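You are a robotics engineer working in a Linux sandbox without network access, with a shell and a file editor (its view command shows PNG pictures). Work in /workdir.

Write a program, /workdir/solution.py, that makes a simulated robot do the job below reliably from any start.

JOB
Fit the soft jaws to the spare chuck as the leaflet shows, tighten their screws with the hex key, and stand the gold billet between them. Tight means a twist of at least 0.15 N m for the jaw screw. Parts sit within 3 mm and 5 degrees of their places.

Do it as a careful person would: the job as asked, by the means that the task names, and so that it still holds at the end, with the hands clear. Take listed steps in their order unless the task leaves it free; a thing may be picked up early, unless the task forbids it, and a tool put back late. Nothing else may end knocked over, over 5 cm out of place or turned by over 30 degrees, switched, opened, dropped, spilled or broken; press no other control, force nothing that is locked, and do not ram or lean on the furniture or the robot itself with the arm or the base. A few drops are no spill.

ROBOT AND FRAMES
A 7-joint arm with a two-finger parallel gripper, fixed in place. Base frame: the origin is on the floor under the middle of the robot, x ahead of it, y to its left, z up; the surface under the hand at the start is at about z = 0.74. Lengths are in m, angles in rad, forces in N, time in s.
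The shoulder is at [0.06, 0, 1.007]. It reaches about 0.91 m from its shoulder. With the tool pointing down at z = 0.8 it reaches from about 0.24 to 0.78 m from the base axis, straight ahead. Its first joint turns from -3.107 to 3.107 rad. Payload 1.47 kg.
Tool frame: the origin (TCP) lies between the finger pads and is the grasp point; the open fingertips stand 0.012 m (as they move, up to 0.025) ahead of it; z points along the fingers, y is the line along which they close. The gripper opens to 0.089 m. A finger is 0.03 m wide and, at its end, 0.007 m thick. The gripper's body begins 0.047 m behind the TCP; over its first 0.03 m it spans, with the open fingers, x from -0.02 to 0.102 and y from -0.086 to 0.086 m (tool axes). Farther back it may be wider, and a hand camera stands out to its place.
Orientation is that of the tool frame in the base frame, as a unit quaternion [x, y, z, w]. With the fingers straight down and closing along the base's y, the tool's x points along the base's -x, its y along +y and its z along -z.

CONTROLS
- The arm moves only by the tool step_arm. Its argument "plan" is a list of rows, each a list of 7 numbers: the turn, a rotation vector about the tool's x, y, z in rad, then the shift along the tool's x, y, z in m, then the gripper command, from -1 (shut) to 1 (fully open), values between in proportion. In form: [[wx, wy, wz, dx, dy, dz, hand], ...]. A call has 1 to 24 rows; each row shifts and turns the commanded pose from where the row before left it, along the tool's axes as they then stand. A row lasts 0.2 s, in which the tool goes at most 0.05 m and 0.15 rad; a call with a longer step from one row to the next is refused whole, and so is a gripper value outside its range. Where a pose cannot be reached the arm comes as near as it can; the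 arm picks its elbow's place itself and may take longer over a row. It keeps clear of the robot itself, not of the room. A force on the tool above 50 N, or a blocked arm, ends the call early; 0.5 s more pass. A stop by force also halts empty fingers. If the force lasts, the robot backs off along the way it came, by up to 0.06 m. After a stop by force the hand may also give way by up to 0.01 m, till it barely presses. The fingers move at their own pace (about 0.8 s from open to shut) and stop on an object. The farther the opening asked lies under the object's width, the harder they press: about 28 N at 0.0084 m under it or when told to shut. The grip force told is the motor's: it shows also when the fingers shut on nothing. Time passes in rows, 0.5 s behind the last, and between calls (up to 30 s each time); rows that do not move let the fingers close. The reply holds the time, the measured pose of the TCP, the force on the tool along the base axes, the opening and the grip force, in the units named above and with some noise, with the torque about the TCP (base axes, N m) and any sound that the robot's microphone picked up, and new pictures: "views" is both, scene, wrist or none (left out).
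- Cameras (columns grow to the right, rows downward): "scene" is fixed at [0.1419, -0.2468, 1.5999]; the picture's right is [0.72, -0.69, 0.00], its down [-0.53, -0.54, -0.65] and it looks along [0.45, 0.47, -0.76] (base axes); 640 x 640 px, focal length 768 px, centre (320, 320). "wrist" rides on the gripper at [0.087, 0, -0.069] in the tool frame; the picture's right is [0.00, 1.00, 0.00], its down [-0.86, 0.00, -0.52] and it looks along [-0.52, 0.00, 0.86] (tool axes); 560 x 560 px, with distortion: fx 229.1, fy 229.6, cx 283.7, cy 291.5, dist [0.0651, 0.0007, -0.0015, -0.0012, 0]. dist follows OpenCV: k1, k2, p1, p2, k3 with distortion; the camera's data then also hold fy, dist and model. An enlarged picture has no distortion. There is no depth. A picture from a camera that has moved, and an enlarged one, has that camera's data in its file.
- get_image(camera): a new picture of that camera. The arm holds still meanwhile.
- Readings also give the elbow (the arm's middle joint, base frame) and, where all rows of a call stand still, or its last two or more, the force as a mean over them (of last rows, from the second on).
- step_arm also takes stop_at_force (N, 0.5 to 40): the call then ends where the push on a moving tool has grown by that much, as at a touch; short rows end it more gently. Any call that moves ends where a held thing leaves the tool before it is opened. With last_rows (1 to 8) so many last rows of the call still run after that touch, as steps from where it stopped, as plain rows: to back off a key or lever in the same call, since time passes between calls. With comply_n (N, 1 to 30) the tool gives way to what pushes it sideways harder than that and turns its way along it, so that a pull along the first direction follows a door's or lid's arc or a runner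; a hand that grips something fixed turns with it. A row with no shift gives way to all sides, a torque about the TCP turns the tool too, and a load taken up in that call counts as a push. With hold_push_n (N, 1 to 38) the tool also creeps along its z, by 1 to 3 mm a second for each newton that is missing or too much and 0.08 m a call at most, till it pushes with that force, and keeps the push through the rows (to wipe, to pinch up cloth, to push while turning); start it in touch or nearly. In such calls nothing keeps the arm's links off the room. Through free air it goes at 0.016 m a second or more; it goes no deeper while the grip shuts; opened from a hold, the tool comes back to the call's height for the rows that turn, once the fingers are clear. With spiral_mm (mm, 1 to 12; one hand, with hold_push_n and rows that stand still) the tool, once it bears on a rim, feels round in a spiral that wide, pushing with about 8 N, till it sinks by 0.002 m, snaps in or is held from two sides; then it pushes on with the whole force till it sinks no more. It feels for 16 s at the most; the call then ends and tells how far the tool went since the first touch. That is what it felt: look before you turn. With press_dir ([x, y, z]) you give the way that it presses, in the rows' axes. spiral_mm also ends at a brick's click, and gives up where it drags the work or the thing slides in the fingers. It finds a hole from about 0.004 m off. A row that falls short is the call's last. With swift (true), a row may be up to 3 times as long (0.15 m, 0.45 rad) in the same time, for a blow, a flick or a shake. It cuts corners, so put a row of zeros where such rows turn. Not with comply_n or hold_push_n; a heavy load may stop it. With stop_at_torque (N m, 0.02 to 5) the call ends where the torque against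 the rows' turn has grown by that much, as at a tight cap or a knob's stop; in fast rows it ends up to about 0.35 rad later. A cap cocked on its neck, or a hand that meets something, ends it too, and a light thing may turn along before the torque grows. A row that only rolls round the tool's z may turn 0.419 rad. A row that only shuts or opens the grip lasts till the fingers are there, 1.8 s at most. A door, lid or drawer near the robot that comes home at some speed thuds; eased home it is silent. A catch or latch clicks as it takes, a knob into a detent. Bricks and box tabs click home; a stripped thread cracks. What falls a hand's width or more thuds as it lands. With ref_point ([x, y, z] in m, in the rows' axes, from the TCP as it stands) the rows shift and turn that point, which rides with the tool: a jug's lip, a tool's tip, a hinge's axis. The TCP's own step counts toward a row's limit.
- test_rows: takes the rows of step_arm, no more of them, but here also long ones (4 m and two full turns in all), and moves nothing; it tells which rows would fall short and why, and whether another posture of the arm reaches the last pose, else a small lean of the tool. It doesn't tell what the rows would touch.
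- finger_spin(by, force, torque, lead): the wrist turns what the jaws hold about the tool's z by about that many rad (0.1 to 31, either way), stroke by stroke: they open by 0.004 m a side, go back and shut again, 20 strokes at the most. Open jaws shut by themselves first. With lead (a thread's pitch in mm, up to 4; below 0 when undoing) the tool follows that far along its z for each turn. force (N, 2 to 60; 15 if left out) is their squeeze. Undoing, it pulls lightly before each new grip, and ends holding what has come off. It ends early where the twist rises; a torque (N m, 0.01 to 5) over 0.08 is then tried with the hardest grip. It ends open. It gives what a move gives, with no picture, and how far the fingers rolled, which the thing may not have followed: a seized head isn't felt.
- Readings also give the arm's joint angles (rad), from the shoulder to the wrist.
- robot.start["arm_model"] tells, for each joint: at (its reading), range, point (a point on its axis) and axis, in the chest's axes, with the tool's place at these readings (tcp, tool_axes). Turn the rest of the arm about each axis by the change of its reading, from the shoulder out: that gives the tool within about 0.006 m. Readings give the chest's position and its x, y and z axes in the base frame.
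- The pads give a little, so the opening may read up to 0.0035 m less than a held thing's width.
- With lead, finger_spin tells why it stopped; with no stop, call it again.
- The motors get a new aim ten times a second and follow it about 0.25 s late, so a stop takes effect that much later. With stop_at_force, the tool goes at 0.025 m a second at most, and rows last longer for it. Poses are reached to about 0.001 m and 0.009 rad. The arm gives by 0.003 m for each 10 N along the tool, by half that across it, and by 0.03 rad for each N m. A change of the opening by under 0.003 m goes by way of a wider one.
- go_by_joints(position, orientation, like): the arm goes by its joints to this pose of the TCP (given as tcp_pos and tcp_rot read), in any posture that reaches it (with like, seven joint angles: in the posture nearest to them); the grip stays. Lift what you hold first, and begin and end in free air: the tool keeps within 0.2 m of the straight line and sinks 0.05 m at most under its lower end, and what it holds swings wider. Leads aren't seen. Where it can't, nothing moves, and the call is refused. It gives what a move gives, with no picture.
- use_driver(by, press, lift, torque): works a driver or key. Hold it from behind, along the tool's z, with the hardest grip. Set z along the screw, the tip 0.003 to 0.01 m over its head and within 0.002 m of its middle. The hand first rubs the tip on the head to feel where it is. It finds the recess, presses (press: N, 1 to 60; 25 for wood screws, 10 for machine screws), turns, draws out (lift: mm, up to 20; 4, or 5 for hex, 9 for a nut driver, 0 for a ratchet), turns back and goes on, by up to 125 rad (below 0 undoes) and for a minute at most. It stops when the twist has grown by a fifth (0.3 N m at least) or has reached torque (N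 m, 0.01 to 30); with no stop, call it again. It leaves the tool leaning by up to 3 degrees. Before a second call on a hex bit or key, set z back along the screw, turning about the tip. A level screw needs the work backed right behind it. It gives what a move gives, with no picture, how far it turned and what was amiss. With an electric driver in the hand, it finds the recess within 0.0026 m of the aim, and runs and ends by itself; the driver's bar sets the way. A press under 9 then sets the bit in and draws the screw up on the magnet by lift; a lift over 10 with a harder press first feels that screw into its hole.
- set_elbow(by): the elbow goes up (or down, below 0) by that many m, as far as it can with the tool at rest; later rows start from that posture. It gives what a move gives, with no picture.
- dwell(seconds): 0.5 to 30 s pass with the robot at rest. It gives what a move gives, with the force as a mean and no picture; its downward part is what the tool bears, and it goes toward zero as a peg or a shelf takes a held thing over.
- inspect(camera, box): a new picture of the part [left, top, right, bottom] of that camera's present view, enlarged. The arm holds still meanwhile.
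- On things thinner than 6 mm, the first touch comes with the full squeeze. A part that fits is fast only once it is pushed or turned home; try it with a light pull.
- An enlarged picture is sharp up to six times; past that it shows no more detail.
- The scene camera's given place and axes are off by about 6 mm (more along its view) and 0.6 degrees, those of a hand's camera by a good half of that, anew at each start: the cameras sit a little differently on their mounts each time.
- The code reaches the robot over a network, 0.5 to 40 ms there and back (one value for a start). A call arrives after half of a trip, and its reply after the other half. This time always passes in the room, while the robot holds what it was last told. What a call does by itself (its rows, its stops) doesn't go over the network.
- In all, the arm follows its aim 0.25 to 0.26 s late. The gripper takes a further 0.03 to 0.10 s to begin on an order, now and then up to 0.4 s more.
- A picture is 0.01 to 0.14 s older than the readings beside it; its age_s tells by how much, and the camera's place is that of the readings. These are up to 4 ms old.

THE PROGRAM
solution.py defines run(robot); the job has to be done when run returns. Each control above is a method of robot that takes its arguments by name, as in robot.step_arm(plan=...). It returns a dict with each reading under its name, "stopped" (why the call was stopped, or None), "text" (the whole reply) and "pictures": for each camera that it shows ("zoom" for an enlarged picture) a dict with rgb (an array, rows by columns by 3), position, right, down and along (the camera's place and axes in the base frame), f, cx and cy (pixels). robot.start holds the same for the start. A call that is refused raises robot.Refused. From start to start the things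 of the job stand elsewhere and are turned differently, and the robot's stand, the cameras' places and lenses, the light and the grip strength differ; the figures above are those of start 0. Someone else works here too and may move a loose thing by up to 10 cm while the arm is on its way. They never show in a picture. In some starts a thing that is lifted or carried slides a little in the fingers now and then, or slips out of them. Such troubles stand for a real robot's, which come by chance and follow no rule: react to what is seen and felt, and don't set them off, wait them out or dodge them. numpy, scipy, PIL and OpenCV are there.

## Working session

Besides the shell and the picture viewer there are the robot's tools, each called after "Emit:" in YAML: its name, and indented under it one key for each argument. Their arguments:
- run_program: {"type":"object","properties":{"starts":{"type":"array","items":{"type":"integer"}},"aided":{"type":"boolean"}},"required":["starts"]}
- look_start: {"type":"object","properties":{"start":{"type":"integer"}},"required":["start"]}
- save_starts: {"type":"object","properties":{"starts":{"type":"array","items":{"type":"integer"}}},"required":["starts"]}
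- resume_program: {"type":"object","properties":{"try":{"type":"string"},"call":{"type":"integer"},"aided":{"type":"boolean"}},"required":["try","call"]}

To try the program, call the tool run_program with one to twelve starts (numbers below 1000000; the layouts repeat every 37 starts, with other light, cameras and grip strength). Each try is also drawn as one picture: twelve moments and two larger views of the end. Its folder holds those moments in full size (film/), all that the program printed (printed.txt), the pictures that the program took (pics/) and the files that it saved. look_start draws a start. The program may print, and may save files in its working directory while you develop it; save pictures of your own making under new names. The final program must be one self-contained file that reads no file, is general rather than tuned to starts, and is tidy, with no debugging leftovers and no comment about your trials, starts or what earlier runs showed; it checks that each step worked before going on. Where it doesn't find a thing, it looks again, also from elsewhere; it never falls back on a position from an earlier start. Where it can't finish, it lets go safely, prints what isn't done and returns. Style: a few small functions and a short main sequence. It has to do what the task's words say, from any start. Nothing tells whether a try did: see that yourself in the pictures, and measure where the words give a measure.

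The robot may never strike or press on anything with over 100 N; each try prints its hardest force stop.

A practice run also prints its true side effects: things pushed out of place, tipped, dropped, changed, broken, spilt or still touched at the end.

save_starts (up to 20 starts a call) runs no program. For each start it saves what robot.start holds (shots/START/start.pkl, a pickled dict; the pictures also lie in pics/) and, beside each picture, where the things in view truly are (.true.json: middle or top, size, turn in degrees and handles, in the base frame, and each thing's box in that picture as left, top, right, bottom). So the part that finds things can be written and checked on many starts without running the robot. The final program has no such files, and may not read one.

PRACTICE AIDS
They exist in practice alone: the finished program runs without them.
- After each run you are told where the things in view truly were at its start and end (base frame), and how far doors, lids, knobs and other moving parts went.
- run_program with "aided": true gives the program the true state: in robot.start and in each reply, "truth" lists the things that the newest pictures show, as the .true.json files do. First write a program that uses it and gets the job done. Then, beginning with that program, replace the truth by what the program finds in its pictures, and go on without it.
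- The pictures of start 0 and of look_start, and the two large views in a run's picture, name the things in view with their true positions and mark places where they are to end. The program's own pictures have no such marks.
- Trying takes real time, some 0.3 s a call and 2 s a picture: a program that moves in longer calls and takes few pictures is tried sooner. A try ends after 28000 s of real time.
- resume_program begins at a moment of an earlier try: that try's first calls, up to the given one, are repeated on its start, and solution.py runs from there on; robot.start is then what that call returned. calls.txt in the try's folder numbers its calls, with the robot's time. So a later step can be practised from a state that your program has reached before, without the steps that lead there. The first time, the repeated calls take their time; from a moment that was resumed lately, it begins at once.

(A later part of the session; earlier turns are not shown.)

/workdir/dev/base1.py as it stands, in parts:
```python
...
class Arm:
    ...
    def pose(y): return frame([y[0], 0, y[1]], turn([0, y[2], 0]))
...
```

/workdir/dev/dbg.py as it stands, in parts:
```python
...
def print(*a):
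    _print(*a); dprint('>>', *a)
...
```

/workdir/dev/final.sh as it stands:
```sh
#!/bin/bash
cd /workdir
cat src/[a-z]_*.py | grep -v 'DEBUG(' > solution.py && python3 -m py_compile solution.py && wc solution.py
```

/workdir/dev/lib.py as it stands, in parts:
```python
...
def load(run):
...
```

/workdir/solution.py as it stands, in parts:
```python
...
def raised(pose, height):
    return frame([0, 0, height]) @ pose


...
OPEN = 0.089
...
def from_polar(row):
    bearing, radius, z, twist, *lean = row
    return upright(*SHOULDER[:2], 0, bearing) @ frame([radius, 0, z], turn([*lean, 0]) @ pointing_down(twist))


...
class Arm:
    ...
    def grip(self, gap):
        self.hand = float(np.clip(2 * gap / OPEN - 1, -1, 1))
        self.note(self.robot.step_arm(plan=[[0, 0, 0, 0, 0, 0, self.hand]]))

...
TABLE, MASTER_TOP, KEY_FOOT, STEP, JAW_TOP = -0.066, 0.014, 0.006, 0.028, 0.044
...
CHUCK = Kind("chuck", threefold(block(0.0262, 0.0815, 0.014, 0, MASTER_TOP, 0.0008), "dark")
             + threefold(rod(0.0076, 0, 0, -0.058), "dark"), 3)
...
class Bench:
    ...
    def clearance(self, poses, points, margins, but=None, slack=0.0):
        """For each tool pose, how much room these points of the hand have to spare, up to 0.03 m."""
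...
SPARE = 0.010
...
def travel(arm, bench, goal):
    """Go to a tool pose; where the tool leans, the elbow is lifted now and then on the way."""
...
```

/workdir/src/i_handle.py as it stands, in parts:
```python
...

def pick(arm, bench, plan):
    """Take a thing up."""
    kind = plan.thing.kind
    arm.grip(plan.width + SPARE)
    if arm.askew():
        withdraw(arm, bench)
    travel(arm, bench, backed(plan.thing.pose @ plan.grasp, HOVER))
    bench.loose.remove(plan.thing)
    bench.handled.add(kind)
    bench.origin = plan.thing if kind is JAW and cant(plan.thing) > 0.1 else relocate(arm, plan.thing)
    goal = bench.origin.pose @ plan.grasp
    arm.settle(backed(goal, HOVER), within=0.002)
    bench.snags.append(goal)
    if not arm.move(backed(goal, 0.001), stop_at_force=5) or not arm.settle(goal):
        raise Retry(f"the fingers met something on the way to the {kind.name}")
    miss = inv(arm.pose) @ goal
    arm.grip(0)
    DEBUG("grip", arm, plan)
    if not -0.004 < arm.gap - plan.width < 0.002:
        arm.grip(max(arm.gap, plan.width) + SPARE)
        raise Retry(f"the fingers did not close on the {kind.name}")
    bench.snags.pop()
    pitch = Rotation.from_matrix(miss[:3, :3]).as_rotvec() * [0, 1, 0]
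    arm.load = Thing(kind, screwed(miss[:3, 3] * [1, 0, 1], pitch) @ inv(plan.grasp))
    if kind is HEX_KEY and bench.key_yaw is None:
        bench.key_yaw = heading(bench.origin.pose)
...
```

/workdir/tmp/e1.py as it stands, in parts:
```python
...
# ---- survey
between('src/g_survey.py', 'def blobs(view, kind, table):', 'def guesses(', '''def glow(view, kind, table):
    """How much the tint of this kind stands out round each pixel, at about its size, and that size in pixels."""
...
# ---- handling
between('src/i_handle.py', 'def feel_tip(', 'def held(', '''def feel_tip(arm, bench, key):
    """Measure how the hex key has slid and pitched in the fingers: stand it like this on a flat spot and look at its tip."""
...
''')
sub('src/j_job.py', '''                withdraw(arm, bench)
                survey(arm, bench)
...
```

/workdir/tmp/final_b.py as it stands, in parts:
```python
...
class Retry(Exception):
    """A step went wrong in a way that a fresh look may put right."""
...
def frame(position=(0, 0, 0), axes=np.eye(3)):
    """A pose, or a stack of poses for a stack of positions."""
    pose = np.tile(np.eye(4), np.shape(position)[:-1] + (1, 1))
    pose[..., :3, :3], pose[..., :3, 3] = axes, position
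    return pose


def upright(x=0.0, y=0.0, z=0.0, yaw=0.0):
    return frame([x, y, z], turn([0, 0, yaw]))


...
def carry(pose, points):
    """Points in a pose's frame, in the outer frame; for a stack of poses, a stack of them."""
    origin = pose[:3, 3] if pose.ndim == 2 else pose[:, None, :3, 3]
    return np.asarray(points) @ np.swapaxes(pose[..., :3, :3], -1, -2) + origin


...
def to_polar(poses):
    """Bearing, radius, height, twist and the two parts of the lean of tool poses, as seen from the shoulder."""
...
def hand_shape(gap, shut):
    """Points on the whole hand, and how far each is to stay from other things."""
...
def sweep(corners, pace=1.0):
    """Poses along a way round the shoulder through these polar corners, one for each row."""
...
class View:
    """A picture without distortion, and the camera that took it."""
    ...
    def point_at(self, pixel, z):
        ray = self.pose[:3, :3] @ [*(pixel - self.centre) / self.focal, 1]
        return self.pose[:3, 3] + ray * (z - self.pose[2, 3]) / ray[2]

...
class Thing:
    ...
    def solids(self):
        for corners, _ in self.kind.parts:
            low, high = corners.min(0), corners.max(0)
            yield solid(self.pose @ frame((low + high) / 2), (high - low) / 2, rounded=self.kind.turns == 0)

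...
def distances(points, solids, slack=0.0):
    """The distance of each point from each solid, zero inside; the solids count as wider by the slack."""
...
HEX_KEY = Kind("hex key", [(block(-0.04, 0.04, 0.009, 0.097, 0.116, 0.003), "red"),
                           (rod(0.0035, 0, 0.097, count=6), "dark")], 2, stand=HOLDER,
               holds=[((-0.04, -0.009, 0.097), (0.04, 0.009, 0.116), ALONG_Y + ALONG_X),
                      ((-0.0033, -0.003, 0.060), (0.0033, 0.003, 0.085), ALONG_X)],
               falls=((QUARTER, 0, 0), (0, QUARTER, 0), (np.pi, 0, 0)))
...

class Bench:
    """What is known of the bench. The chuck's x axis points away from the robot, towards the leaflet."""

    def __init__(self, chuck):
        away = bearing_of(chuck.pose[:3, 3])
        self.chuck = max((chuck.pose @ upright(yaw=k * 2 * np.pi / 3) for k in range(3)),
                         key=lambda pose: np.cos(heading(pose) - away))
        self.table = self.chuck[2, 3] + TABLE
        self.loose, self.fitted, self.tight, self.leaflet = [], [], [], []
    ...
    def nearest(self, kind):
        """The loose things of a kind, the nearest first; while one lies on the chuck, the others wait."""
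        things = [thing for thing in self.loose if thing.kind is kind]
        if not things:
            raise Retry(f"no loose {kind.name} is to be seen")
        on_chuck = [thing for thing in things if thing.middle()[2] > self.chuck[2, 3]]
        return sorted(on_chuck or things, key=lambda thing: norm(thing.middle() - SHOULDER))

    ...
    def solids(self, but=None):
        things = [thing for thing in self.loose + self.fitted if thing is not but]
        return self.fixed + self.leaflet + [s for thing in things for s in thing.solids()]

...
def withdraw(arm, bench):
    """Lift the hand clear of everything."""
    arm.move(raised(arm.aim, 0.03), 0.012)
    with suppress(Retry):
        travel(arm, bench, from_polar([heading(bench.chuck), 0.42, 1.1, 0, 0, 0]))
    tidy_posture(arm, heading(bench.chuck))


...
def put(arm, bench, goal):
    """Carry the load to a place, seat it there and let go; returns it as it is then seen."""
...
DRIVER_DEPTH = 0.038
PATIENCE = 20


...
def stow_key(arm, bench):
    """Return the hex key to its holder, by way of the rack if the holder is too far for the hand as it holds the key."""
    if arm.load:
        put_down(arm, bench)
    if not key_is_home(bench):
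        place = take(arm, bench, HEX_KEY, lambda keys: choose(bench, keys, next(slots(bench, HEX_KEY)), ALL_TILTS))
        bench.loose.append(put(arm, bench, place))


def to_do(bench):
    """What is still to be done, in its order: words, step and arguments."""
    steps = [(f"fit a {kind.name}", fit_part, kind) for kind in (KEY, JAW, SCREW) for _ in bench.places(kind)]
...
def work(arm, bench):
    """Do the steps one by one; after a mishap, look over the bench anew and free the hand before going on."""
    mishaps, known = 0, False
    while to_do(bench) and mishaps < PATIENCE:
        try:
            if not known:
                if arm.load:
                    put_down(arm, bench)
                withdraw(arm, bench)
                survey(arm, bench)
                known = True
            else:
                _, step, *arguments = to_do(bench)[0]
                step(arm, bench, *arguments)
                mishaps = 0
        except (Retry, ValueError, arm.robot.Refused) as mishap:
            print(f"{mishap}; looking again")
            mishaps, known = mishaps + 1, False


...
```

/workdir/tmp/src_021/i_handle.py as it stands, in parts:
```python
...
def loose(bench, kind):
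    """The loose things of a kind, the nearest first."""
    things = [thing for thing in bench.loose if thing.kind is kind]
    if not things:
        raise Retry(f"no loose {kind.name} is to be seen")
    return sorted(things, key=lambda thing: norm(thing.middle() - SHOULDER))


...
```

```bash
cd /workdir; cat src/h_plan.py src/b_arm.py; cat dev/pics.py
```

```text
# ---------------------------------------------------------------- planning

HOVER = 0.048
SPARE = 0.010
DROP_IN = 0.009
THIN = 0.009              # a hold this thin lets the thing swing, so it won't do for aiming at a hole
SMALL_TILTS, ALL_TILTS = np.radians([0, -10, 10, -20, 20]), np.radians(np.arange(-180, 180, 5))


@dataclass
class Plan:
    thing: Thing
    grasp: np.ndarray         # the tool in the thing's frame
    width: float
    goal: Thing


def laden(arm):
    """Points on the hand and its load, and how far each is to stay from other things."""
    points, margins = hand_shape(arm.gap, arm.gap)
    cargo = carry(arm.load.pose, arm.load.kind.skin) if arm.load else points[:0]
    return np.r_[points, cargo], np.r_[margins, np.zeros(len(cargo))]


def route(arm, bench, goal):
    """The lowest way to a tool pose that is within reach and keeps the hand and its load clear; empty if there is none."""
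    start, end, ends = arm.polar(), to_polar(goal[None])[0], np.array([arm.aim, goal])
    needed = min(0.015, bench.clearance(ends, *laden(arm)).min() - 0.001)
    ways = [[start, end]]
    for rise, radius in product((0, 0.03, 0.06, 0.1, 0.15), (1, 0.62, 0.5)):
        z = min(max(start[2], end[2]) + rise, 1.15)
        ways.append([start, *[np.r_[p[0], min(p[1], radius), z, p[3:]] for p in (start, end)], end])
    for way in ways:
        path = sweep(way)
        if norm(wrists(path), axis=1).max() < REACH + 0.003 and bends(path).min() > min(0.2, bends(ends).min() - 0.1):
            if bench.clearance(sweep(way, 0.3), *laden(arm)).min() >= needed:
                return path
    return []


def travel(arm, bench, goal):
    """Go to a tool pose; where the tool leans, the elbow is lifted now and then on the way."""
    arm.lift_elbow()
    path = route(arm, bench, goal)
    if not len(path):
        bench.snags.append(goal)
        raise Retry("there is no clear way")
    count = 8 if path[:, 2, 2].max() > -0.9 else 24
    for first in range(0, len(path), count):
        if not arm.follow(path[first:first + count]):
            raise Retry(arm.reply["stopped"] or "the arm fell short")
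        arm.lift_elbow()


def withdraw(arm, bench):
    """Lift the hand clear of everything."""
    arm.move(raised(arm.aim, 0.03), 0.012)
    with suppress(Retry):
        travel(arm, bench, from_polar([heading(bench.chuck), 0.42, 1.1, 0, 0, 0]))
    tidy_posture(arm, heading(bench.chuck))


def visit(arm, bench, poses):
    """Go to the first of these tool poses that is easy to get to; False if there is none."""
    if arm.askew() and not arm.load:
        withdraw(arm, bench)
    for pose in poses[reachable(poses) & (bends(poses) > 0.3) & (bench.clearance(poses, *laden(arm)) > 0.015)][:3]:
        with suppress(Retry):
            travel(arm, bench, pose)
            return True
    return False


def grasps(kind, hold, axes):
    """Grasps with these tool axes at many depths: the tool poses, the width held and how much the pads cover."""
    low, high = np.array(hold)
    spots = np.stack(np.meshgrid(*np.linspace(low, high, 17).T), -1).reshape(-1, 3)
    spots = (spots - (low + high) / 2) @ axes
    if kind.turns:
        width = np.ptp(spots[:, 1])
    else:
        width, spots = high[0] - low[0], spots[norm((spots @ axes.T)[:, :2], axis=1) < 0.3 * high[0]]
    options = list(product(np.linspace(-1, 1.5, 21) * spots[:, 2].max(), (0, -0.004, 0.004, -0.008, 0.008, -0.012, 0.012)))
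    poses = [frame((low + high) / 2, axes) @ frame([side, 0, depth - fingertip(width)]) for depth, side in options]
    cover = [np.mean((np.abs(spots[:, 0] - side) <= 0.015) & (spots[:, 2] <= depth + 1e-6) & (spots[:, 2] > depth - 0.036))
             * (1 - 15 * abs(side)) * (1 + depth) for depth, side in options]
    return np.array(poses), width, np.array(cover) / max(cover)


def strain(pose):
    """How awkward a tool pose is."""
    _, _, _, twist, *lean = to_polar(pose[None])[0]
    if norm(lean) > 1.1 or abs(twist) > TWIST:
        return np.inf
    cramp, stretch = 0.45 - bends(pose[None])[0], norm(wrists(raised(pose, HOVER)[None])) - REACH + 0.015
    return 1.5 * norm(lean) + 0.02 * twist ** 2 + 3 * max(cramp, 0) + 30 * np.clip(stretch, 0, 0.02)


def usable(bench, poses, width, but=None, slack=0.0):
    """Which of these tool poses can be reached from above, with room to open the fingers, and have not failed before."""
    good = reachable(poses) & reachable(frame([0, 0, HOVER]) @ poses)
    for snag in bench.snags:
        good &= (norm((poses - snag)[:, :2, 3], axis=1) > 0.02) | (norm((poses - snag)[:, :3, :3], axis=(1, 2)) > 0.2)
    if good.any():
        good[good] = bench.clearance(poses[good], *hand_shape(min(width + SPARE, OPEN), width), but, slack) > 0
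    return good


def choose(bench, things, goals, tilts, least_cover=0.25):
    """The easiest way to take one of the things to one of the goals with a single grasp, or None."""
    kind, options, best, least = things[0].kind, [], None, np.inf
    for thing, (*hold, closings), tilt in product(things, kind.holds, tilts):
        for closing in closings:
            anchor = frame(np.mean(hold, 0), turn(closing) @ pointing_down(0, tilt))
            cost = strain(thing.pose @ anchor) + 0.8 * (kind.turns and closing not in ALONG_Y)
            if cost < np.inf:
                options.append((cost, thing, hold, anchor))
    for cost, thing, hold, anchor in sorted(options, key=lambda option: option[0]):
        if cost > least:
            break
        poses, width, cover = grasps(kind, hold, anchor[:3, :3])
        good = cover >= least_cover
        good[good] = usable(bench, thing.pose @ poses[good], width)
        poses = poses[good]
        cover = cover[good] * np.where(usable(bench, thing.pose @ poses, width, thing, 0.003), 1, 0.3) if good.any() else []
        ends = [(strain(goal.pose @ anchor) + 2 * cant(goal), goal)
                for goal in goals if good.any() and (width > THIN or not goal.sunk)]
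        for extra, goal in sorted(ends, key=lambda end: end[0]):
            if cost + extra - np.log(cover.max()) >= least:
                break
            both = cover * usable(bench, goal.pose @ poses, width, thing)
            if both.any() and cost + extra - np.log(both.max()) < least:
                best, least = Plan(thing, poses[both.argmax()], width, goal), cost + extra - np.log(both.max())
    return best


def cant(thing):
    """How far a thing is from lying flat on one of its sides."""
    return np.arccos(min(np.abs(thing.pose[2, :3]).max(), 1))


def free_spot(bench, thing):
    """A place on the table near a thing, within easy reach and with room all round."""
    spots = carry(bench.chuck, [[x, y, TABLE] for x in np.arange(-0.18, 0.1, 0.02) for y in np.arange(-0.4, 0.41, 0.02)])
    room = distances(spots + [0, 0, 0.006], bench.solids(thing)[1:]).min(1)
    radius = norm((spots - SHOULDER)[:, :2], axis=1)
    return spots[np.argmax(10 * np.minimum(room, 0.1) - 5 * np.maximum(np.abs(radius - 0.56) - 0.08, 0)
                           - norm(spots - thing.middle(), axis=1))]


def variants(places):
    """The poses in which things at these places look the same."""
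    return [replace(place, pose=place.pose @ upright(yaw=yaw)) for place in places
            for yaw in np.arange(0, 6.28, 2 * np.pi / (place.kind.turns or 12))]


def slots(bench, kind):
    """Lists of places, the better first, in the empty holes that take a thing of this kind."""
    def empty(stand):
        return [hole for hole in bench.holes(stand) if all(norm(hole - t.pose[:3, 3]) > 0.012 for t in bench.rivals(kind))]

    if kind is SCREW:
        yield variants([Thing(SCREW, raised(frame(hole), DROP_IN), RACK.height - HOLE_FLOOR - DROP_IN)
                        for hole in empty(RACK)])
    if kind is HEX_KEY:
        for stand, yaws in ((HOLDER, [0]), (RACK, np.arange(0, 6.28, np.pi / 6)), (HOLDER, np.arange(0, 6.28, np.pi / 6))):
            yield [Thing(HEX_KEY, upright(*hole, (bench.key_yaw or 0) + yaw), stand.height - HOLE_FLOOR, stand is RACK)
                   for hole in empty(stand) for yaw in yaws]


def stopovers(bench, thing):
    """Lists of places, the better first, where a thing can be put to be taken anew."""
    kind, spot = thing.kind, free_spot(bench, thing)
    yaws = bearing_of(spot) + np.radians([45, -45, 135, -135, 75, -75, 105, -105, 15, -15, 165, -165])
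    yield from slots(bench, kind)
    if not kind.stand:
        cants = [(0, 0, 0)] + [(0.4, 0, 0), (-0.4, 0, 0), (0, 0.4, 0), (0, -0.4, 0)] * (not thing.stands_up())
        yield [resting(kind, spot, cant).moved(0, 0, 0, yaw) for cant in cants for yaw in yaws]
    if not thing.stands_up():
        lying = [resting(kind, spot, np.array(kind.falls[0]) * more) for more in (1, -1, 1.25, -1.25)]
        as_it_is = [resting(kind, spot, Rotation.from_matrix(thing.pose[:3, :3]).as_rotvec())]
        for ways in (lying, as_it_is):
            yield [t.moved(0, 0, 0, bearing_of(spot) + yaw - np.arctan2(-t.pose[1, 2], -t.pose[0, 2]))
                   for t in ways for yaw in (0.9, -0.9, 1.3, -1.3)]
        yield [t.moved(0, 0, 0, yaw) for t in as_it_is + lying for yaw in yaws]


def plan_stopover(bench, thing):
    """The way to the best other place where a thing can be put to be taken anew, or None."""
    for places in stopovers(bench, thing) if choose(bench, [thing], [thing], ALL_TILTS) else ():
        plan = choose(bench, [thing], [p for p in places if norm(p.pose - thing.pose) > 0.05], ALL_TILTS)
        if plan:
            return plan


def drag_merit(bench, thing, shift):
    """How much room and ease of reach a thing has after sliding by a shift; -inf if it would run into something."""
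    foot, end = thing.corners()[:, 2].min(), thing.middle() + shift
    walls = [(into, half, radius) for into, half, radius in bench.solids(thing)
             if inv(into)[2, 3] + np.abs(into[:3, 2]) @ half > foot + 0.004]
    room = distances(carry(thing.pose, thing.kind.skin) + np.linspace(0, shift, 12)[:, None], walls).min(2)
    freedom = np.minimum(room, 0.003).sum(1)
    if freedom.min() < freedom[0] - 0.002:
        return -np.inf
    falls = distances(np.r_[end[:2], foot], bench.solids(thing)).min() > 0.015
    remote = max(abs(norm((end - SHOULDER)[:2]) - 0.52) - 0.12, 0)
    cramped = sum(max(1 - norm(end - nook) / 0.06, 0) for nook in bench.nooks)
    return 10 * min(room[-1].min(), 0.035) - 4 * remote - 0.5 * norm(shift) - 0.3 * falls - 0.15 * cramped


def ridge(thing):
    """Points on top of a thing's chief parts: their middles first, then towards their ends."""
    for share, (corners, _) in product((0, 0.7, -0.7), thing.kind.parts[:2]):
        placed = carry(thing.pose, corners)
        spread = (placed - placed.mean(0))[:, :2]
        length = np.linalg.svd(spread)[2][0]
        yield np.r_[placed.mean(0)[:2] + share * length * (spread @ length).max(), placed[:, 2].max()]


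def plan_drag(bench, thing):
    """A tool pose with the shut fingertips on top of a thing, and the best shift by which they can drag it, or None."""
    bearing = bearing_of(thing.middle())
    stances = [frame(axes=pointing_down(bearing + twist, tilt)) @ frame([0.015 * np.sign(tilt), 0, -fingertip(0)])
               for twist in np.arange(-2.4, 2.5, 0.4) for tilt in (0, 0.35, -0.35, 0.7, -0.7, 1.0)]
    touches = np.array([pose for top in ridge(thing) for pose in sorted(frame(top) @ stances, key=strain)])
    touches = touches[usable(bench, touches, -SPARE, thing)]
    shifts = [length * np.array([np.cos(a), np.sin(a), 0]) for a in np.arange(0, 6.28, np.pi / 12)
              for length in (0.015, 0.03, 0.05, 0.08, 0.14)]
    merits = np.array([drag_merit(bench, thing, shift) for shift in shifts])
    for k in np.argsort(-merits)[:np.isfinite(merits).sum() if len(touches) else 0]:
        good = np.all([usable(bench, frame(share * shifts[k]) @ touches, -SPARE, thing)
                       for share in (0.25, 0.5, 0.75, 1)], 0)
        if good.any():
            return touches[good][0], shifts[k]


# ---------------------------------------------------------------- the arm

SHOULDER = np.array([0.06, 0.0, 1.007])
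REACH = 0.645
FLANGE = 0.2468
TWIST = 2.8
OPEN = 0.089


def fingertip(gap):
    """How far the fingertips stand ahead of the TCP at this opening."""
    return np.sqrt(0.055 ** 2 - (gap / 2 - 0.0085) ** 2) - 0.030


def to_polar(poses):
    """Bearing, radius, height, twist and the two parts of the lean of tool poses, as seen from the shoulder."""
    x, y, z = (poses[:, :3, 3] - SHOULDER * [1, 1, 0]).T
    bearing = np.arctan2(y, x)
    axes = turn(np.outer(-bearing, [0, 0, 1])) @ poses[:, :3, :3]
    hinge = np.cross([0, 0, -1], axes[:, :, 2])
    lean = hinge / np.sinc(np.arccos(np.clip(-axes[:, 2, 2], -0.99, 1)) / np.pi)[:, None]
    level = turn(-lean) @ axes
    return np.c_[bearing, np.hypot(x, y), z, np.arctan2(level[:, 1, 0], level[:, 0, 0]), lean[:, :2]]


def from_polar(row):
    bearing, radius, z, twist, *lean = row
    return upright(*SHOULDER[:2], 0, bearing) @ frame([radius, 0, z], turn([*lean, 0]) @ pointing_down(twist))


def wrists(poses):
    """Where the arm's wrist is at these tool poses, as seen from the shoulder."""
    along = poses[:, :3, 2]
    flange = poses[:, :3, 3] - FLANGE * along - SHOULDER
    across = flange - along * (flange * along).sum(1, keepdims=True)
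    return flange - 0.076 * across / norm(across, axis=1, keepdims=True)


def bends(poses):
    """How far the tool points under the line of the forearm. Near zero, small moves swing the joints widely."""
    wrist = wrists(poses)
    span = norm(wrist, axis=1)
    slope = np.arcsin(wrist[:, 2] / span) - np.arccos(np.minimum((span ** 2 + 0.0347) / (0.7024 * span), 1)) - 0.2225
    outward = (poses[:, :2, 2] * wrist[:, :2]).sum(1) / norm(wrist[:, :2], axis=1)
    return slope - np.arctan2(poses[:, 2, 2], outward)


def reachable(poses):
    _, radius, _, twist, roll, _ = to_polar(poses).T
    return ((norm(wrists(poses), axis=1) < REACH) & (radius > 0.22) & (bends(poses) > 0.15)
            & (np.abs(twist) < TWIST - np.abs(roll) / 2))


def bearing_of(point):
    return np.arctan2(point[1] - SHOULDER[1], point[0] - SHOULDER[0])


def fingers(gap, shut):
    """Points on each finger as the hand closes from gap to shut."""
    y, tip = gap / 2, fingertip(shut)
    finger = np.r_[lattice((-0.015, y, tip - 0.012), (0.015, y + 0.007, tip), 0.0076),
                   lattice((-0.015, y, tip - 0.030), (0.015, y + 0.007, tip - 0.020), 0.015),
                   lattice((-0.011, y + 0.018, tip - 0.030), (0.011, y + 0.018, tip - 0.015), 0.011),
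                   lattice((-0.018, y + 0.008, tip - 0.050), (0.018, y + 0.020, tip - 0.038), 0.018)]
    return [finger, finger * [1, -1, 1]]


def hand_shape(gap, shut):
    """Points on the whole hand, and how far each is to stay from other things."""
    y = gap / 2
    knuckles = list(product((-0.008, 0.008), (-y - 0.042, -y - 0.03, y + 0.03, y + 0.042), [fingertip(shut) - 0.052]))
    pair = np.vstack([*fingers(gap, shut), knuckles])
    body = np.r_[lattice((-0.02, -y - 0.042, -0.077), (0.02, y + 0.042, -0.047), 0.03),
                 lattice((0.065, -0.025, -0.105), (0.108, 0.025, -0.047), 0.025),
                 lattice((-0.04, -0.065, -0.15), (0.04, 0.065, -0.08), 0.04),
                 lattice((-0.068, -0.03, -0.15), (-0.06, 0.03, -0.095), 0.03),
                 lattice((-0.045, -0.045, -0.24), (0.045, 0.045, -0.19), 0.05)]
    return np.r_[pair, body, [[0, 0, -FLANGE]]], np.r_[np.full(len(pair), 0.0019), np.full(len(body), 0.005), 0.115]


def line(start, end, step):
    """Poses along the straight way from start to end, one for each row."""
    distance, angle = apart(start, end)
    count = int(max(distance / step, angle / 0.1)) + 1
    rotation = Rotation.from_matrix(start[:3, :3].T @ end[:3, :3]).as_rotvec()
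    return [frame(start[:3, 3] + s * (end - start)[:3, 3], start[:3, :3] @ turn(s * rotation))
            for s in np.arange(1, count + 1) / count]


def sweep(corners, pace=1.0):
    """Poses along a way round the shoulder through these polar corners, one for each row."""
    path = []
    for a, b in zip(corners, corners[1:]):
        d = b - a
        length = norm([d[0] * max(a[1], b[1]), d[1], d[2]])
        count = int(max(length / 0.04, (abs(d[0]) + norm(d[3:])) / 0.125) / pace) + 1
        path += [from_polar(a + d * s / count) for s in range(1, count + 1)]


class Arm:
    """Keeps track of the measured pose, the commanded one from which the rows count, and the load in tool terms."""

    def __init__(self, robot):
        self.robot, self.hand, self.mount, self.load = robot, 1.0, np.eye(4), None
        self.note(robot.start)
        self.aim = self.pose
        self.lens = robot.start["pictures"]["wrist"]
        self.camera = inv(self.pose) @ View(self.lens).pose

    def note(self, reply):
        self.reply, self.gap, self.joints = reply, reply["finger_gap"], reply["joint angles"]
        self.pose = frame(reply["tcp_pos"], Rotation.from_quat(reply["tcp_rot"]).as_matrix())
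        if self.hand > -1 or self.gap < 0.003:
            self.load = None

    def act(self, control, **arguments):
        """Call a control that leaves the tool at a place of its own choosing."""
        self.note(getattr(self.robot, control)(**arguments))
        self.aim = self.pose

    def lift_elbow(self):
        """Bring the elbow back up if it has wandered to the side."""
        if abs(self.joints[2]) > 0.6:
            self.act("set_elbow", by=0.3)

    def askew(self):
        """Whether the joints have wandered far from the plain elbow-up posture."""
        return abs(self.joints[2]) > 1.0 or abs(self.joints[4]) > 2.0 or self.joints[5] < 0

    def bears(self):
        """Whether the tool pushes or pulls on something."""
        return norm(self.reply["contact_force"]) > 7

    def polar(self):
        """The commanded pose in polar terms, with the twist on the side that the last joint is on."""
        row = to_polar(self.aim[None])[0]
        row[3] += 2 * np.pi * np.round((-self.joints[6] - row[3]) / (2 * np.pi))
        return row

    def follow(self, path, **limits):
        """Go through these poses; False if the arm was stopped or fell short. A free tool shows where its aim is."""
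        for first in range(0, len(path), 24):
            rows = []
            for pose in path[first:first + 24]:
                step, self.aim = inv(self.aim) @ pose, pose
                rows.append([*Rotation.from_matrix(step[:3, :3]).as_rotvec().tolist(), *step[:3, 3].tolist(), self.hand])
            self.note(self.robot.step_arm(plan=rows, **limits))
            miss = apart(self.pose, self.aim)[0]
            if self.reply["stopped"] or "out of reach" in self.reply["text"] or miss > 0.03:
                self.aim = self.pose
                return False
            if miss > 0.005 and not self.bears():
                self.aim = self.pose
        return True

    def move(self, pose, step=0.03, **limits):
        return self.follow(line(self.aim, pose, step), **limits)

    def settle(self, pose, within=0.0004):
        """Go to a pose and take out what the joints miss it by; False if the tool bears on something."""
        self.move(pose)
        for _ in range(12):
            if self.bears():
                return False
            miss = (pose - self.pose)[:3, 3]
            twist = Rotation.from_matrix(self.pose[:3, :3].T @ pose[:3, :3]).as_rotvec()
            if norm(miss * [1, 1, 0.5]) < within and norm(twist) < 0.01:
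                break
            self.move(frame(0.7 * miss) @ self.aim @ screwed(rotation=0.5 * twist))
        return True

    def grip(self, gap):
        self.hand = float(np.clip(2 * gap / OPEN - 1, -1, 1))
        self.note(self.robot.step_arm(plan=[[0, 0, 0, 0, 0, 0, self.hand]]))

    def photograph(self, box):
        self.note(self.robot.dwell(seconds=0.5))
        return View(self.robot.inspect(camera="wrist", box=box)["pictures"]["zoom"], self.mount)

    def look_at(self, points, margin):
        """An enlarged picture of these points and of a margin round them, blank where the fingers or the load are."""
        local = carry(inv(self.pose @ self.camera), points)
        pixels = local[:, :2] / local[:, 2:] * self.lens["f"] + [self.lens["cx"], self.lens["cy"]]
        edge = len(self.lens["rgb"]) - 1
        half = np.clip(np.ptp(pixels, axis=0).max() / 2 + margin * self.lens["f"] / local[:, 2].mean(), 46, edge / 2)
        middle = np.clip((pixels.min(0) + pixels.max(0)) / 2, half, edge - half)
        view = self.photograph([int(v) for v in (*(middle - half), *(middle + half))])
        cargo = [carry(self.load.pose, self.load.kind.parts[0][0])] if self.load else []
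        for corners in fingers(self.gap, self.gap) + cargo:
            view.blank(carry(self.pose, corners))
        return view

    def viewpoint(self, point, axes, distance):
        """The tool pose from which the camera has this point ahead of the fingers, at this distance."""
        return frame(point - axes @ (self.camera[:3, 3] + distance * np.array([-0.22, 0, 0.975])), axes)


import sys,glob,cv2
sys.path.insert(0,'/workdir/dev')
from sheet import sheet
d=sys.argv[1]; ns=sys.argv[2].split(',')
ims=[cv2.imread(f'/workdir/runs/{d}/pics/{int(n):03d}_zoom.png')[...,::-1] for n in ns]
sheet(ims,'/workdir/tmp/'+(sys.argv[5] if len(sys.argv)>5 else 'a')+'.png',int(sys.argv[3]),int(sys.argv[4]),ns,1.4)
```

```bash
cd /workdir; python3 dev/pics.py 046_start2013 880,901,905,914,920,932,942,947 4 400 a; sed -n 1,163p src/d_things.py | grep -n -i -A8 -E "^(HOLDER|HEX_KEY|RACK|HOLE_FLOOR|SHAFT)"; sed -n '/^class Thing/,$p' src/d_things.py
```

```text
8:HOLE_FLOOR, RACK_HOLES = 0.006, (-0.046, 0, 0.046)
9-
10-
11-@dataclass(frozen=True, eq=False)
12-class Kind:
13-    """A sort of thing: convex parts in its own frame (z up, origin at its foot), each with the tint that marks it."""
14-    name: str
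15-    parts: list
16-    turns: int = 1            # how many turns about z look alike; 0 if it is round
--
131:RACK = Kind("screw rack", [(block(-0.07, 0.07, 0.025, 0, 0.028, 0.0015), "wood")]
132-            + [(rod(0.0044, 0.028, 0.028, x), "either") for x in RACK_HOLES], 2, holes=RACK_HOLES)
133:HOLDER = Kind("key holder", [(block(-0.032, 0.032, 0.032, 0, 0.040, 0.0015), "blue"),
134-                             (rod(0.0044, 0.040, 0.040), "either")], 4, holes=(0,))
135-QUARTER = np.pi / 2
136-ALONG_X, ALONG_Y = [(0, 0, QUARTER), (0, 0, -QUARTER)], [(0, 0, 0), (0, 0, np.pi)]
137-ALONG_Z, ALL_ROUND = [(QUARTER, 0, 0), (-QUARTER, 0, 0)], [(0, 0, k * np.pi / 6) for k in range(12)]
138-KEY = Kind("drive key", [(block(-0.011, 0.011, 0.006, 0, 0.018, 0.0014), "gold")], 2, flips=True,
139-           holds=[((-0.011, -0.006, 0.002), (0.011, 0.006, 0.018), ALONG_Y + ALONG_X),
140-                  ((-0.011, -0.006, 0), (0.011, 0.006, 0.018), ALONG_Z)],
141-           falls=((QUARTER, 0, 0), (0, QUARTER, 0)))
--
150:HEX_KEY = Kind("hex key", [(block(-0.04, 0.04, 0.009, 0.097, 0.116, 0.003), "red"),
151-                           (rod(0.0035, 0, 0.097, count=6), "dark")], 2, stand=HOLDER,
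152-               holds=[((-0.04, -0.009, 0.097), (0.04, 0.009, 0.116), ALONG_Y + ALONG_X),
153-                      ((-0.0033, -0.003, 0.060), (0.0033, 0.003, 0.085), ALONG_X)],
154-               falls=((QUARTER, 0, 0), (0, QUARTER, 0), (np.pi, 0, 0)))
155:SHAFT = Kind("hex key", HEX_KEY.parts[1:], 0)
156-BILLET = Kind("billet", [(np.r_[rod(0.022, 0.001, 0.059), rod(0.021, 0, 0.060)], "gold")], 0, flips=True,
157-              holds=[((-0.022, -0.022, 0.030), (0.022, 0.022, 0.060), ALL_ROUND)], falls=((0, QUARTER, 0),))
158-STOCK = {HOLDER: 1, RACK: 1, HEX_KEY: 1, BILLET: 1, JAW: 3, KEY: 3, SCREW: 3}
159-# Distance from the chuck's middle, height of the foot, and how deep the thing engages there.
160-PLACES = {KEY: (POCKET, KEY_FOOT, 0.008), JAW: (HOLE, MASTER_TOP, 0.010),
161-          SCREW: (HOLE, SCREW_LOOSE, JAW_TOP - SCREW_LOOSE), BILLET: (0.0, STEP, JAW_TOP - STEP)}
162-
163-
class Thing:
    kind: Kind
    pose: np.ndarray
    sunk: float = 0.0         # how deep its foot is in a hole
    wobbly: bool = False      # whether that hole lets it lean

    def corners(self):
        return carry(self.pose, self.kind.corners)

    def middle(self):
        corners = self.corners()
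        return (corners.min(0) + corners.max(0)) / 2

    def core(self):
        """The middle of its main part."""
        return carry(self.pose, self.kind.parts[0][0].mean(0))

    def stands_up(self):
        return self.pose[2, 2] > 0.98 or self.wobbly

    def plain(self):
        """Of the frames in which the thing looks the same, the one nearest to upright; lying, its top faces the robot."""
        pose = self.pose
        if self.kind.flips and pose[:3, 2] @ (SHOULDER + [0, 0, 3] - pose[:3, 3]) < 0:
            pose = pose @ screwed([0, 0, self.kind.height], [np.pi, 0, 0])
        if not self.kind.turns:
            pose = pose @ upright(yaw=np.arctan2(-pose[2, 1], -pose[2, 0]))
        return replace(self, pose=pose)

    def moved(self, x, y, z=0.0, yaw=0.0):
        """The thing shifted and turned; of a wobbly one, only the top shifts."""
        if self.wobbly:
            height = 0.9 * self.kind.height
            return replace(self, pose=frame(self.pose[:3, 3], turn([-y / height, x / height, yaw]) @ self.pose[:3, :3]))
        pivot = self.middle()
        return replace(self, pose=upright(*pivot + [x, y, z], yaw) @ frame(-pivot) @ self.pose)

    def tips(self, changes):
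        """The moves that shift and turn the thing so about its core."""
        return screwed(self.core() + changes[:, :3], changes[:, 3:]) @ frame(-self.core())

    def solids(self):
        for corners, _ in self.kind.parts:
            low, high = corners.min(0), corners.max(0)
            yield solid(self.pose @ frame((low + high) / 2), (high - low) / 2, rounded=self.kind.turns == 0)

    def shapes(self):
        """What a camera can make out. Bright steel mirrors the bench in all faces but the upper ones."""
        up = np.round(self.pose[2, :3] / np.abs(self.pose[2, :3]).max() * 0.501)
        shapes = []
        for (corners, tint), hull in zip(self.kind.parts, self.kind.hulls):
            if hull:
                corners = corners[np.unique(hull.simplices[hull.equations[:, :3] @ up > 0.75])]
            if len(corners) and (tint != "either" or (corners @ up).min() >= (self.kind.corners @ up).max()):
                shapes.append((carry(self.pose, np.maximum(corners, [-1, -1, self.sunk or -1])), tint))
        if self.kind is SCREW and self.sunk > RACK.height:
            shapes.append((carry(self.pose, rod(COUNTERBORE, self.sunk, self.sunk)), "dark"))
        return shapes


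def solid(pose, half, rounded=False):
    """A box, or an upright cylinder, as an obstacle."""
    return inv(pose), np.array(half), half[0] * rounded


def distances(points, solids, slack=0.0):
    """The distance of each point from each solid, zero inside; the solids count as wider by the slack."""
    into, half, radius = map(np.array, zip(*solids))
    half, radius = half + slack * norm(into[:, :3, :2], axis=2), radius + slack * (radius > 0)
    beyond = np.abs(np.tensordot(points, into[:, :3, :3], (-1, 2)) + into[:, :3, 3]) - half
    across = np.hypot(np.maximum(beyond[..., 0] + radius, 0), np.maximum(beyond[..., 1] + radius, 0)) - radius
    return np.hypot(np.maximum(across, 0), np.maximum(beyond[..., 2], 0))


def resting(kind, point, rotation=(0, 0, 0)):
    """A thing of this kind, turned so, that rests with its middle over a point; upright, it is in its stand."""
    thing = Thing(kind, screwed(rotation=rotation))
    if kind.stand and not any(rotation):
        return Thing(kind, frame(point + np.array([0, 0, HOLE_FLOOR])), kind.stand.height - HOLE_FLOOR)
    return thing.moved(*point - np.array([*thing.middle()[:2], thing.corners()[:, 2].min()]))


def threefold(corners, tint):
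    return [(carry(upright(yaw=k * 2 * np.pi / 3), corners), tint) for k in range(3)]


NOSE = np.array([[x, side * y, z] for x, y in ((-0.027, 0.008), (-0.017, 0.0146)) for side in (-1, 1) for z in (0, 0.014)])
CHUCK = Kind("chuck", threefold(block(0.0262, 0.0815, 0.014, 0, MASTER_TOP, 0.0008), "dark")
             + threefold(rod(0.0076, 0, 0, -0.058), "dark"), 3)
LEAFLET = Kind("leaflet", [(np.array([[x, y, x * 1.6] for x in (0, 0.08) for y in (-0.21, 0.21)]), "pale")])
RACK = Kind("screw rack", [(block(-0.07, 0.07, 0.025, 0, 0.028, 0.0015), "wood")]
            + [(rod(0.0044, 0.028, 0.028, x), "either") for x in RACK_HOLES], 2, holes=RACK_HOLES)
HOLDER = Kind("key holder", [(block(-0.032, 0.032, 0.032, 0, 0.040, 0.0015), "blue"),
                             (rod(0.0044, 0.040, 0.040), "either")], 4, holes=(0,))
QUARTER = np.pi / 2
ALONG_X, ALONG_Y = [(0, 0, QUARTER), (0, 0, -QUARTER)], [(0, 0, 0), (0, 0, np.pi)]
ALONG_Z, ALL_ROUND = [(QUARTER, 0, 0), (-QUARTER, 0, 0)], [(0, 0, k * np.pi / 6) for k in range(12)]
KEY = Kind("drive key", [(block(-0.011, 0.011, 0.006, 0, 0.018, 0.0014), "gold")], 2, flips=True,
           holds=[((-0.011, -0.006, 0.002), (0.011, 0.006, 0.018), ALONG_Y + ALONG_X),
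                  ((-0.011, -0.006, 0), (0.011, 0.006, 0.018), ALONG_Z)],
           falls=((QUARTER, 0, 0), (0, QUARTER, 0)))
JAW = Kind("soft jaw", [(block(-0.0167, 0.0397, 0.0147, 0, 0.030), "steel"), (NOSE, "steel"),
                        (rod(COUNTERBORE, 0.030, 0.030), "either"), (block(0.0115, 0.0345, 0.0065, 0, 0), "either")], 1,
           holds=[((-0.017, -0.015, 0.010), (0.040, 0.015, 0.030), ALONG_Y + ALONG_X),
                  ((-0.027, -0.008, 0), (0.040, 0.008, 0.014), ALONG_X),
                  ((-0.017, -0.015, 0), (0.040, 0.015, 0.030), ALONG_Z)],
           falls=((QUARTER, 0, 0), (-QUARTER, 0, 0), (np.pi, 0, 0), (0, QUARTER, 0)))
SCREW = Kind("screw", [(rod(0.0064, 0.035, 0.0428), "dark"), (rod(0.0039, 0, 0.035), "dark")], 0, stand=RACK,
             holds=[((-0.0065, -0.0065, 0.035), (0.0065, 0.0065, 0.043), ALL_ROUND)], falls=((0, 1.5, 0),))
HEX_KEY = Kind("hex key", [(block(-0.04, 0.04, 0.009, 0.097, 0.116, 0.003), "red"),
                           (rod(0.0035, 0, 0.097, count=6), "dark")], 2, stand=HOLDER,
               holds=[((-0.04, -0.009, 0.097), (0.04, 0.009, 0.116), ALONG_Y + ALONG_X),
                      ((-0.0033, -0.003, 0.060), (0.0033, 0.003, 0.085), ALONG_X)],
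               falls=((QUARTER, 0, 0), (0, QUARTER, 0), (np.pi, 0, 0)))
SHAFT = Kind("hex key", HEX_KEY.parts[1:], 0)
BILLET = Kind("billet", [(np.r_[rod(0.022, 0.001, 0.059), rod(0.021, 0, 0.060)], "gold")], 0, flips=True,
              holds=[((-0.022, -0.022, 0.030), (0.022, 0.022, 0.060), ALL_ROUND)], falls=((0, QUARTER, 0),))
STOCK = {HOLDER: 1, RACK: 1, HEX_KEY: 1, BILLET: 1, JAW: 3, KEY: 3, SCREW: 3}
# Distance from the chuck's middle, height of the foot, and how deep the thing engages there.
PLACES = {KEY: (POCKET, KEY_FOOT, 0.008), JAW: (HOLE, MASTER_TOP, 0.010),
          SCREW: (HOLE, SCREW_LOOSE, JAW_TOP - SCREW_LOOSE), BILLET: (0.0, STEP, JAW_TOP - STEP)}
```

View /workdir/tmp/a.png

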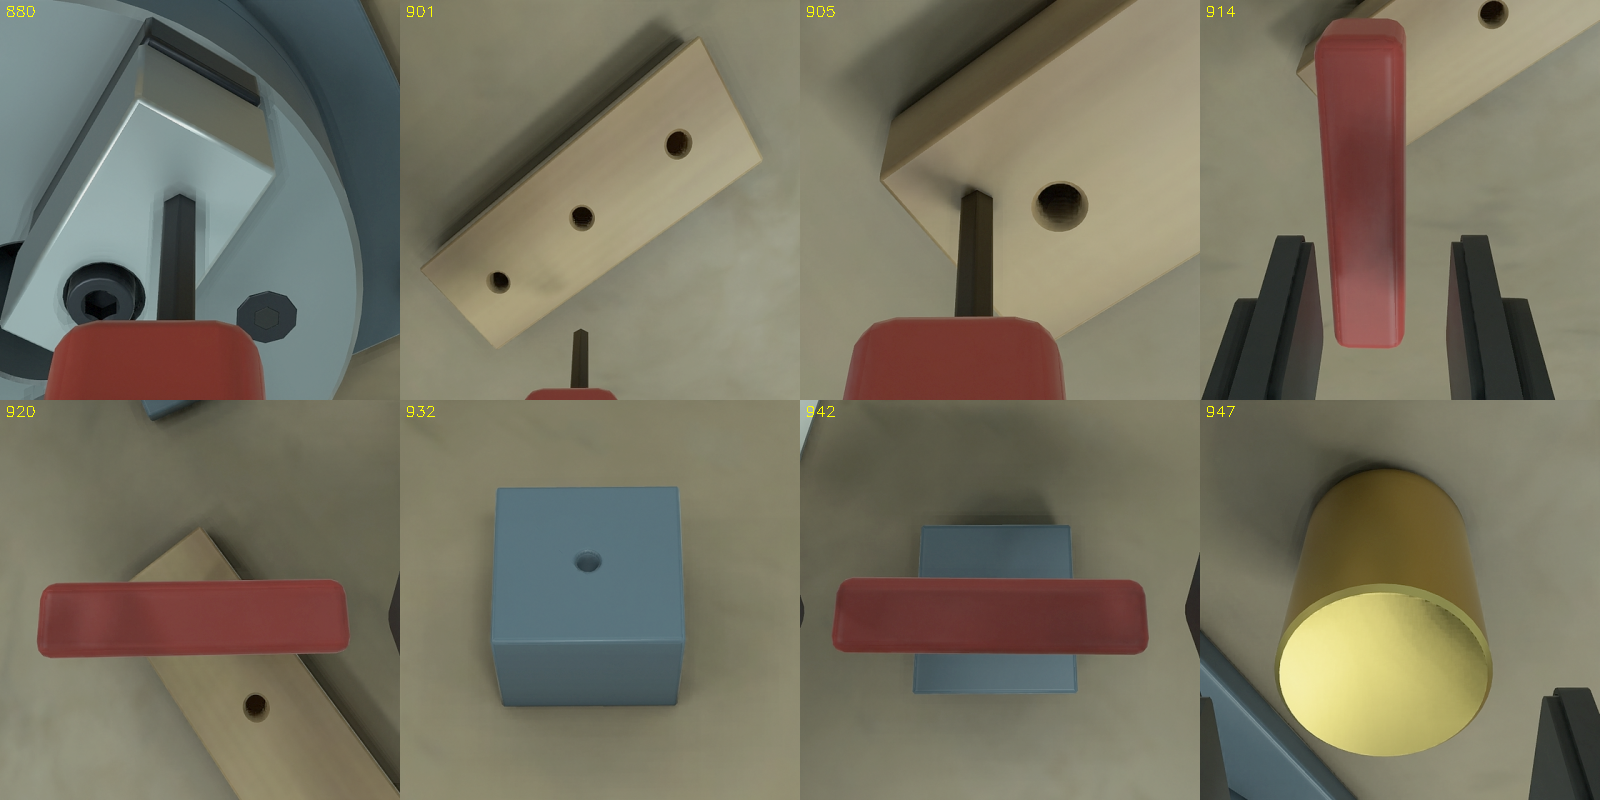

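```bash
cd /workdir; grep -n -A2 "class Retry" src/*.py
cat > tmp/chk.py <<'E'
import sys,json,numpy as np,pickle,glob
sys.path.insert(0,'tmp')
from final_b import *
def cam(n):
    j=json.load(open(f'runs/046_start2013/pics/{n}.json'))
    return j
for n in ('942_zoom','947_zoom'): print(n,{k:np.round(v,3).tolist() for k,v in cam(n).items() if k in('position','right','down','along')})
C=frame([0.087,0,-0.069],np.array([[0,1,0],[-0.857,0,-0.515],[-0.515,0,0.857]]).T)
def tool(n):
    j=cam(n); return frame(j['position'],np.array([j['right'],j['down'],j['along']]).T)@inv(C)
a,b=tool('942_zoom'),tool('947_zoom')
print(to_polar(np.array([a,b])).round(3), a[:3,3].round(3), b[:3,3].round(3))
j=cam('942_zoom'); import cv2
j['rgb']=cv2.imread('runs/046_start2013/pics/942_zoom.png')[...,::-1]
v=View(j); n=len(j['rgb']); top=0.74+0.006+0.116
l,r=v.point_at(np.array([33,217])/400*n,top),v.point_at(np.array([348,219])/400*n,top)
key=Thing(HEX_KEY,upright(*((l+r)/2)[:2],0.746,np.arctan2(*(r-l)[1::-1])))
print('key',key.pose[:3,3].round(3),norm(r-l))
pts,m=hand_shape(0.054,0.054)
print([round(1000*float(distances(carry(p,pts),list(key.solids())).min())) for p in sweep(list(to_polar(np.array([a,b]))),0.5)])
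E
python3 tmp/chk.py
python3 - <<'E'
import sys; sys.path.insert(0,'/workdir/dev')
def sub(f,a,b):
    s=open(f).read(); assert s.count(a)==1,(f,a); open(f,'w').write(s.replace(a,b))
sub('src/j_job.py','''        bench.loose.append(put(arm, bench, place))


def to_do''','''        bench.loose.append(put(arm, bench, place))
    withdraw(arm, bench)


def to_do''')
sub('src/j_job.py','mishaps, known = mishaps + 1, False','mishaps, known = mishaps + (PATIENCE / SEARCHES if isinstance(mishap, Unseen) else 1), False')
sub('src/j_job.py','PATIENCE = 20\n','PATIENCE = 20             # mishaps in a row before the job is given up\nSEARCHES = 5              # or searches of the whole bench in vain\n')
sub('src/g_survey.py','raise Retry(f"no loose','raise Unseen(f"no loose')
sub('src/g_survey.py','class Bench:','''class Unseen(Retry):
    """A thing that is needed was not found."""


class Bench:''')
E
bash dev/final.sh; diff tmp/final_b.py solution.py; python3 -c "import solution"; grep -n -A14 "def tidy_posture" solution.py
for d in runs/04[0-2]_* runs/039_*; do echo -n "$(wc -l < $d/calls.txt) "; done; echo; ls runs | grep -E "start3[0-9]{3}"
```

```text
src/a_geometry.py:22:class Retry(Exception):
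src/a_geometry.py-23-    """A step went wrong in a way that a fresh look may put right."""
src/a_geometry.py-24-
942_zoom {'position': [0.812, -0.404, 0.998], 'right': [0.122, -0.992, 0.006], 'down': [-0.937, -0.117, -0.33], 'along': [0.328, 0.035, -0.944]}
947_zoom {'position': [0.781, -0.241, 0.911], 'right': [-0.518, -0.856, 0.002], 'down': [-0.731, 0.443, 0.519], 'along': [-0.445, 0.267, -0.855]}
[[-0.496  0.852  0.886  0.621  0.505 -0.718]
 [-0.294  0.675  0.842 -0.249 -0.001  0.005]] [ 0.809 -0.405  0.886] [ 0.706 -0.196  0.842]
key [ 0.804 -0.401  0.746] 0.08013556270449039
[0, 0, 0, 0, 0, 0, 0, 0, 4, 11, 21, 31, 41, 50, 59, 69, 74, 74, 75, 77, 80, 84, 88, 93]
 1649 10332 81817 solution.py
765a766,769
> class Unseen(Retry):
>     """A thing that is needed was not found."""
> 
> 
802c806
<             raise Retry(f"no loose {kind.name} is to be seen")
---
>             raise Unseen(f"no loose {kind.name} is to be seen")
1505c1509,1510
< PATIENCE = 20
---
> PATIENCE = 20             # mishaps in a row before the job is given up
> SEARCHES = 5              # or searches of the whole bench in vain
1591a1597
>     withdraw(arm, bench)
1620c1626
<             mishaps, known = mishaps + 1, False
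---
>             mishaps, known = mishaps + (PATIENCE / SEARCHES if isinstance(mishap, Unseen) else 1), False
740:def tidy_posture(arm, bearing):
741-    """Draw the hand in, high over the bench, and bring the arm into its plain elbow-up posture."""
742-    now = arm.polar()
743-    arm.follow(sweep([now, np.array([now[0], 0.42, 1.1, now[3], 0, 0]), np.array([bearing, 0.42, 1.1, 0, 0, 0])]))
744-    if abs(arm.joints[2]) > 0.5 or arm.askew():
745-        with suppress(arm.robot.Refused):
746-            arm.act("go_by_joints", position=arm.reply["tcp_pos"], orientation=arm.reply["tcp_rot"],
747-                    like=[float(bearing), -0.2, 0, 1.8, 0, 1.4, 0])
748-
749-
750-def find_chuck(arm):
751-    """The chuck, measured closely, or None. If the arm hides it from the scene camera, the arm moves aside."""
752-    picture = arm.robot.start["pictures"]["scene"]
753-    for aside in (1.0, -1.0, 0.0, -2.0, 0.0):
754-        score, pose = spot_chuck(View(picture), BENCH_HEIGHT - TABLE + 0.006)
426 832 871 834 988 980 1175 1136 910 860 962 922 790 806 1131 806 1031 789 939 887 956 2353 1354 971 930 1065 1023 798 647 1079 622 
```

```bash
cd /workdir; python3 - <<'E'
def sub(f,a,b):
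    s=open(f).read(); assert s.count(a)==1,(f,a); open(f,'w').write(s.replace(a,b))
sub('src/i_handle.py','def pick(arm, bench, plan):','''def set_fingers(arm, bench, gap):
    """Set the empty fingers to a gap; if they might touch something so, lift the hand clear first."""
    if bench.clearance(arm.pose[None], *hand_shape(gap, min(gap, OPEN)))[0] < 0.004:
        withdraw(arm, bench)
    arm.grip(gap)


def pick(arm, bench, plan):''')
sub('src/i_handle.py','''    arm.grip(plan.width + SPARE)
    if arm.askew''','''    set_fingers(arm, bench, plan.width + SPARE)
    if arm.askew''')
sub('src/i_handle.py','''    arm.grip(0)
    travel(arm, bench, raised(touch''','''    set_fingers(arm, bench, 0)
    travel(arm, bench, raised(touch''')
E
bash dev/final.sh; cp solution.py tmp/final_c.py; python3 - <<'E'
from solution import *
class A: pass
b=Bench(Thing(CHUCK,upright(0.64,-0.03,0.74-TABLE,0)))
b.loose=[Thing(HEX_KEY,upright(0.804,-0.401,0.746,-1.45),0.034)]
for row in ([-0.496,0.852,0.886,0.621,0.505,-0.718],[0,0.42,1.1,0,0,0]):
    print([float(b.clearance(from_polar(row)[None],*hand_shape(g,min(g,OPEN)))[0].round(4)) for g in (0,0.054,0.09)])
E
grep -c DEBUG solution.py
```

```text
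 1656 10368 82118 solution.py
[-0.0011, 0.0003, 0.0029]
[0.03, 0.03, 0.03]
0
```

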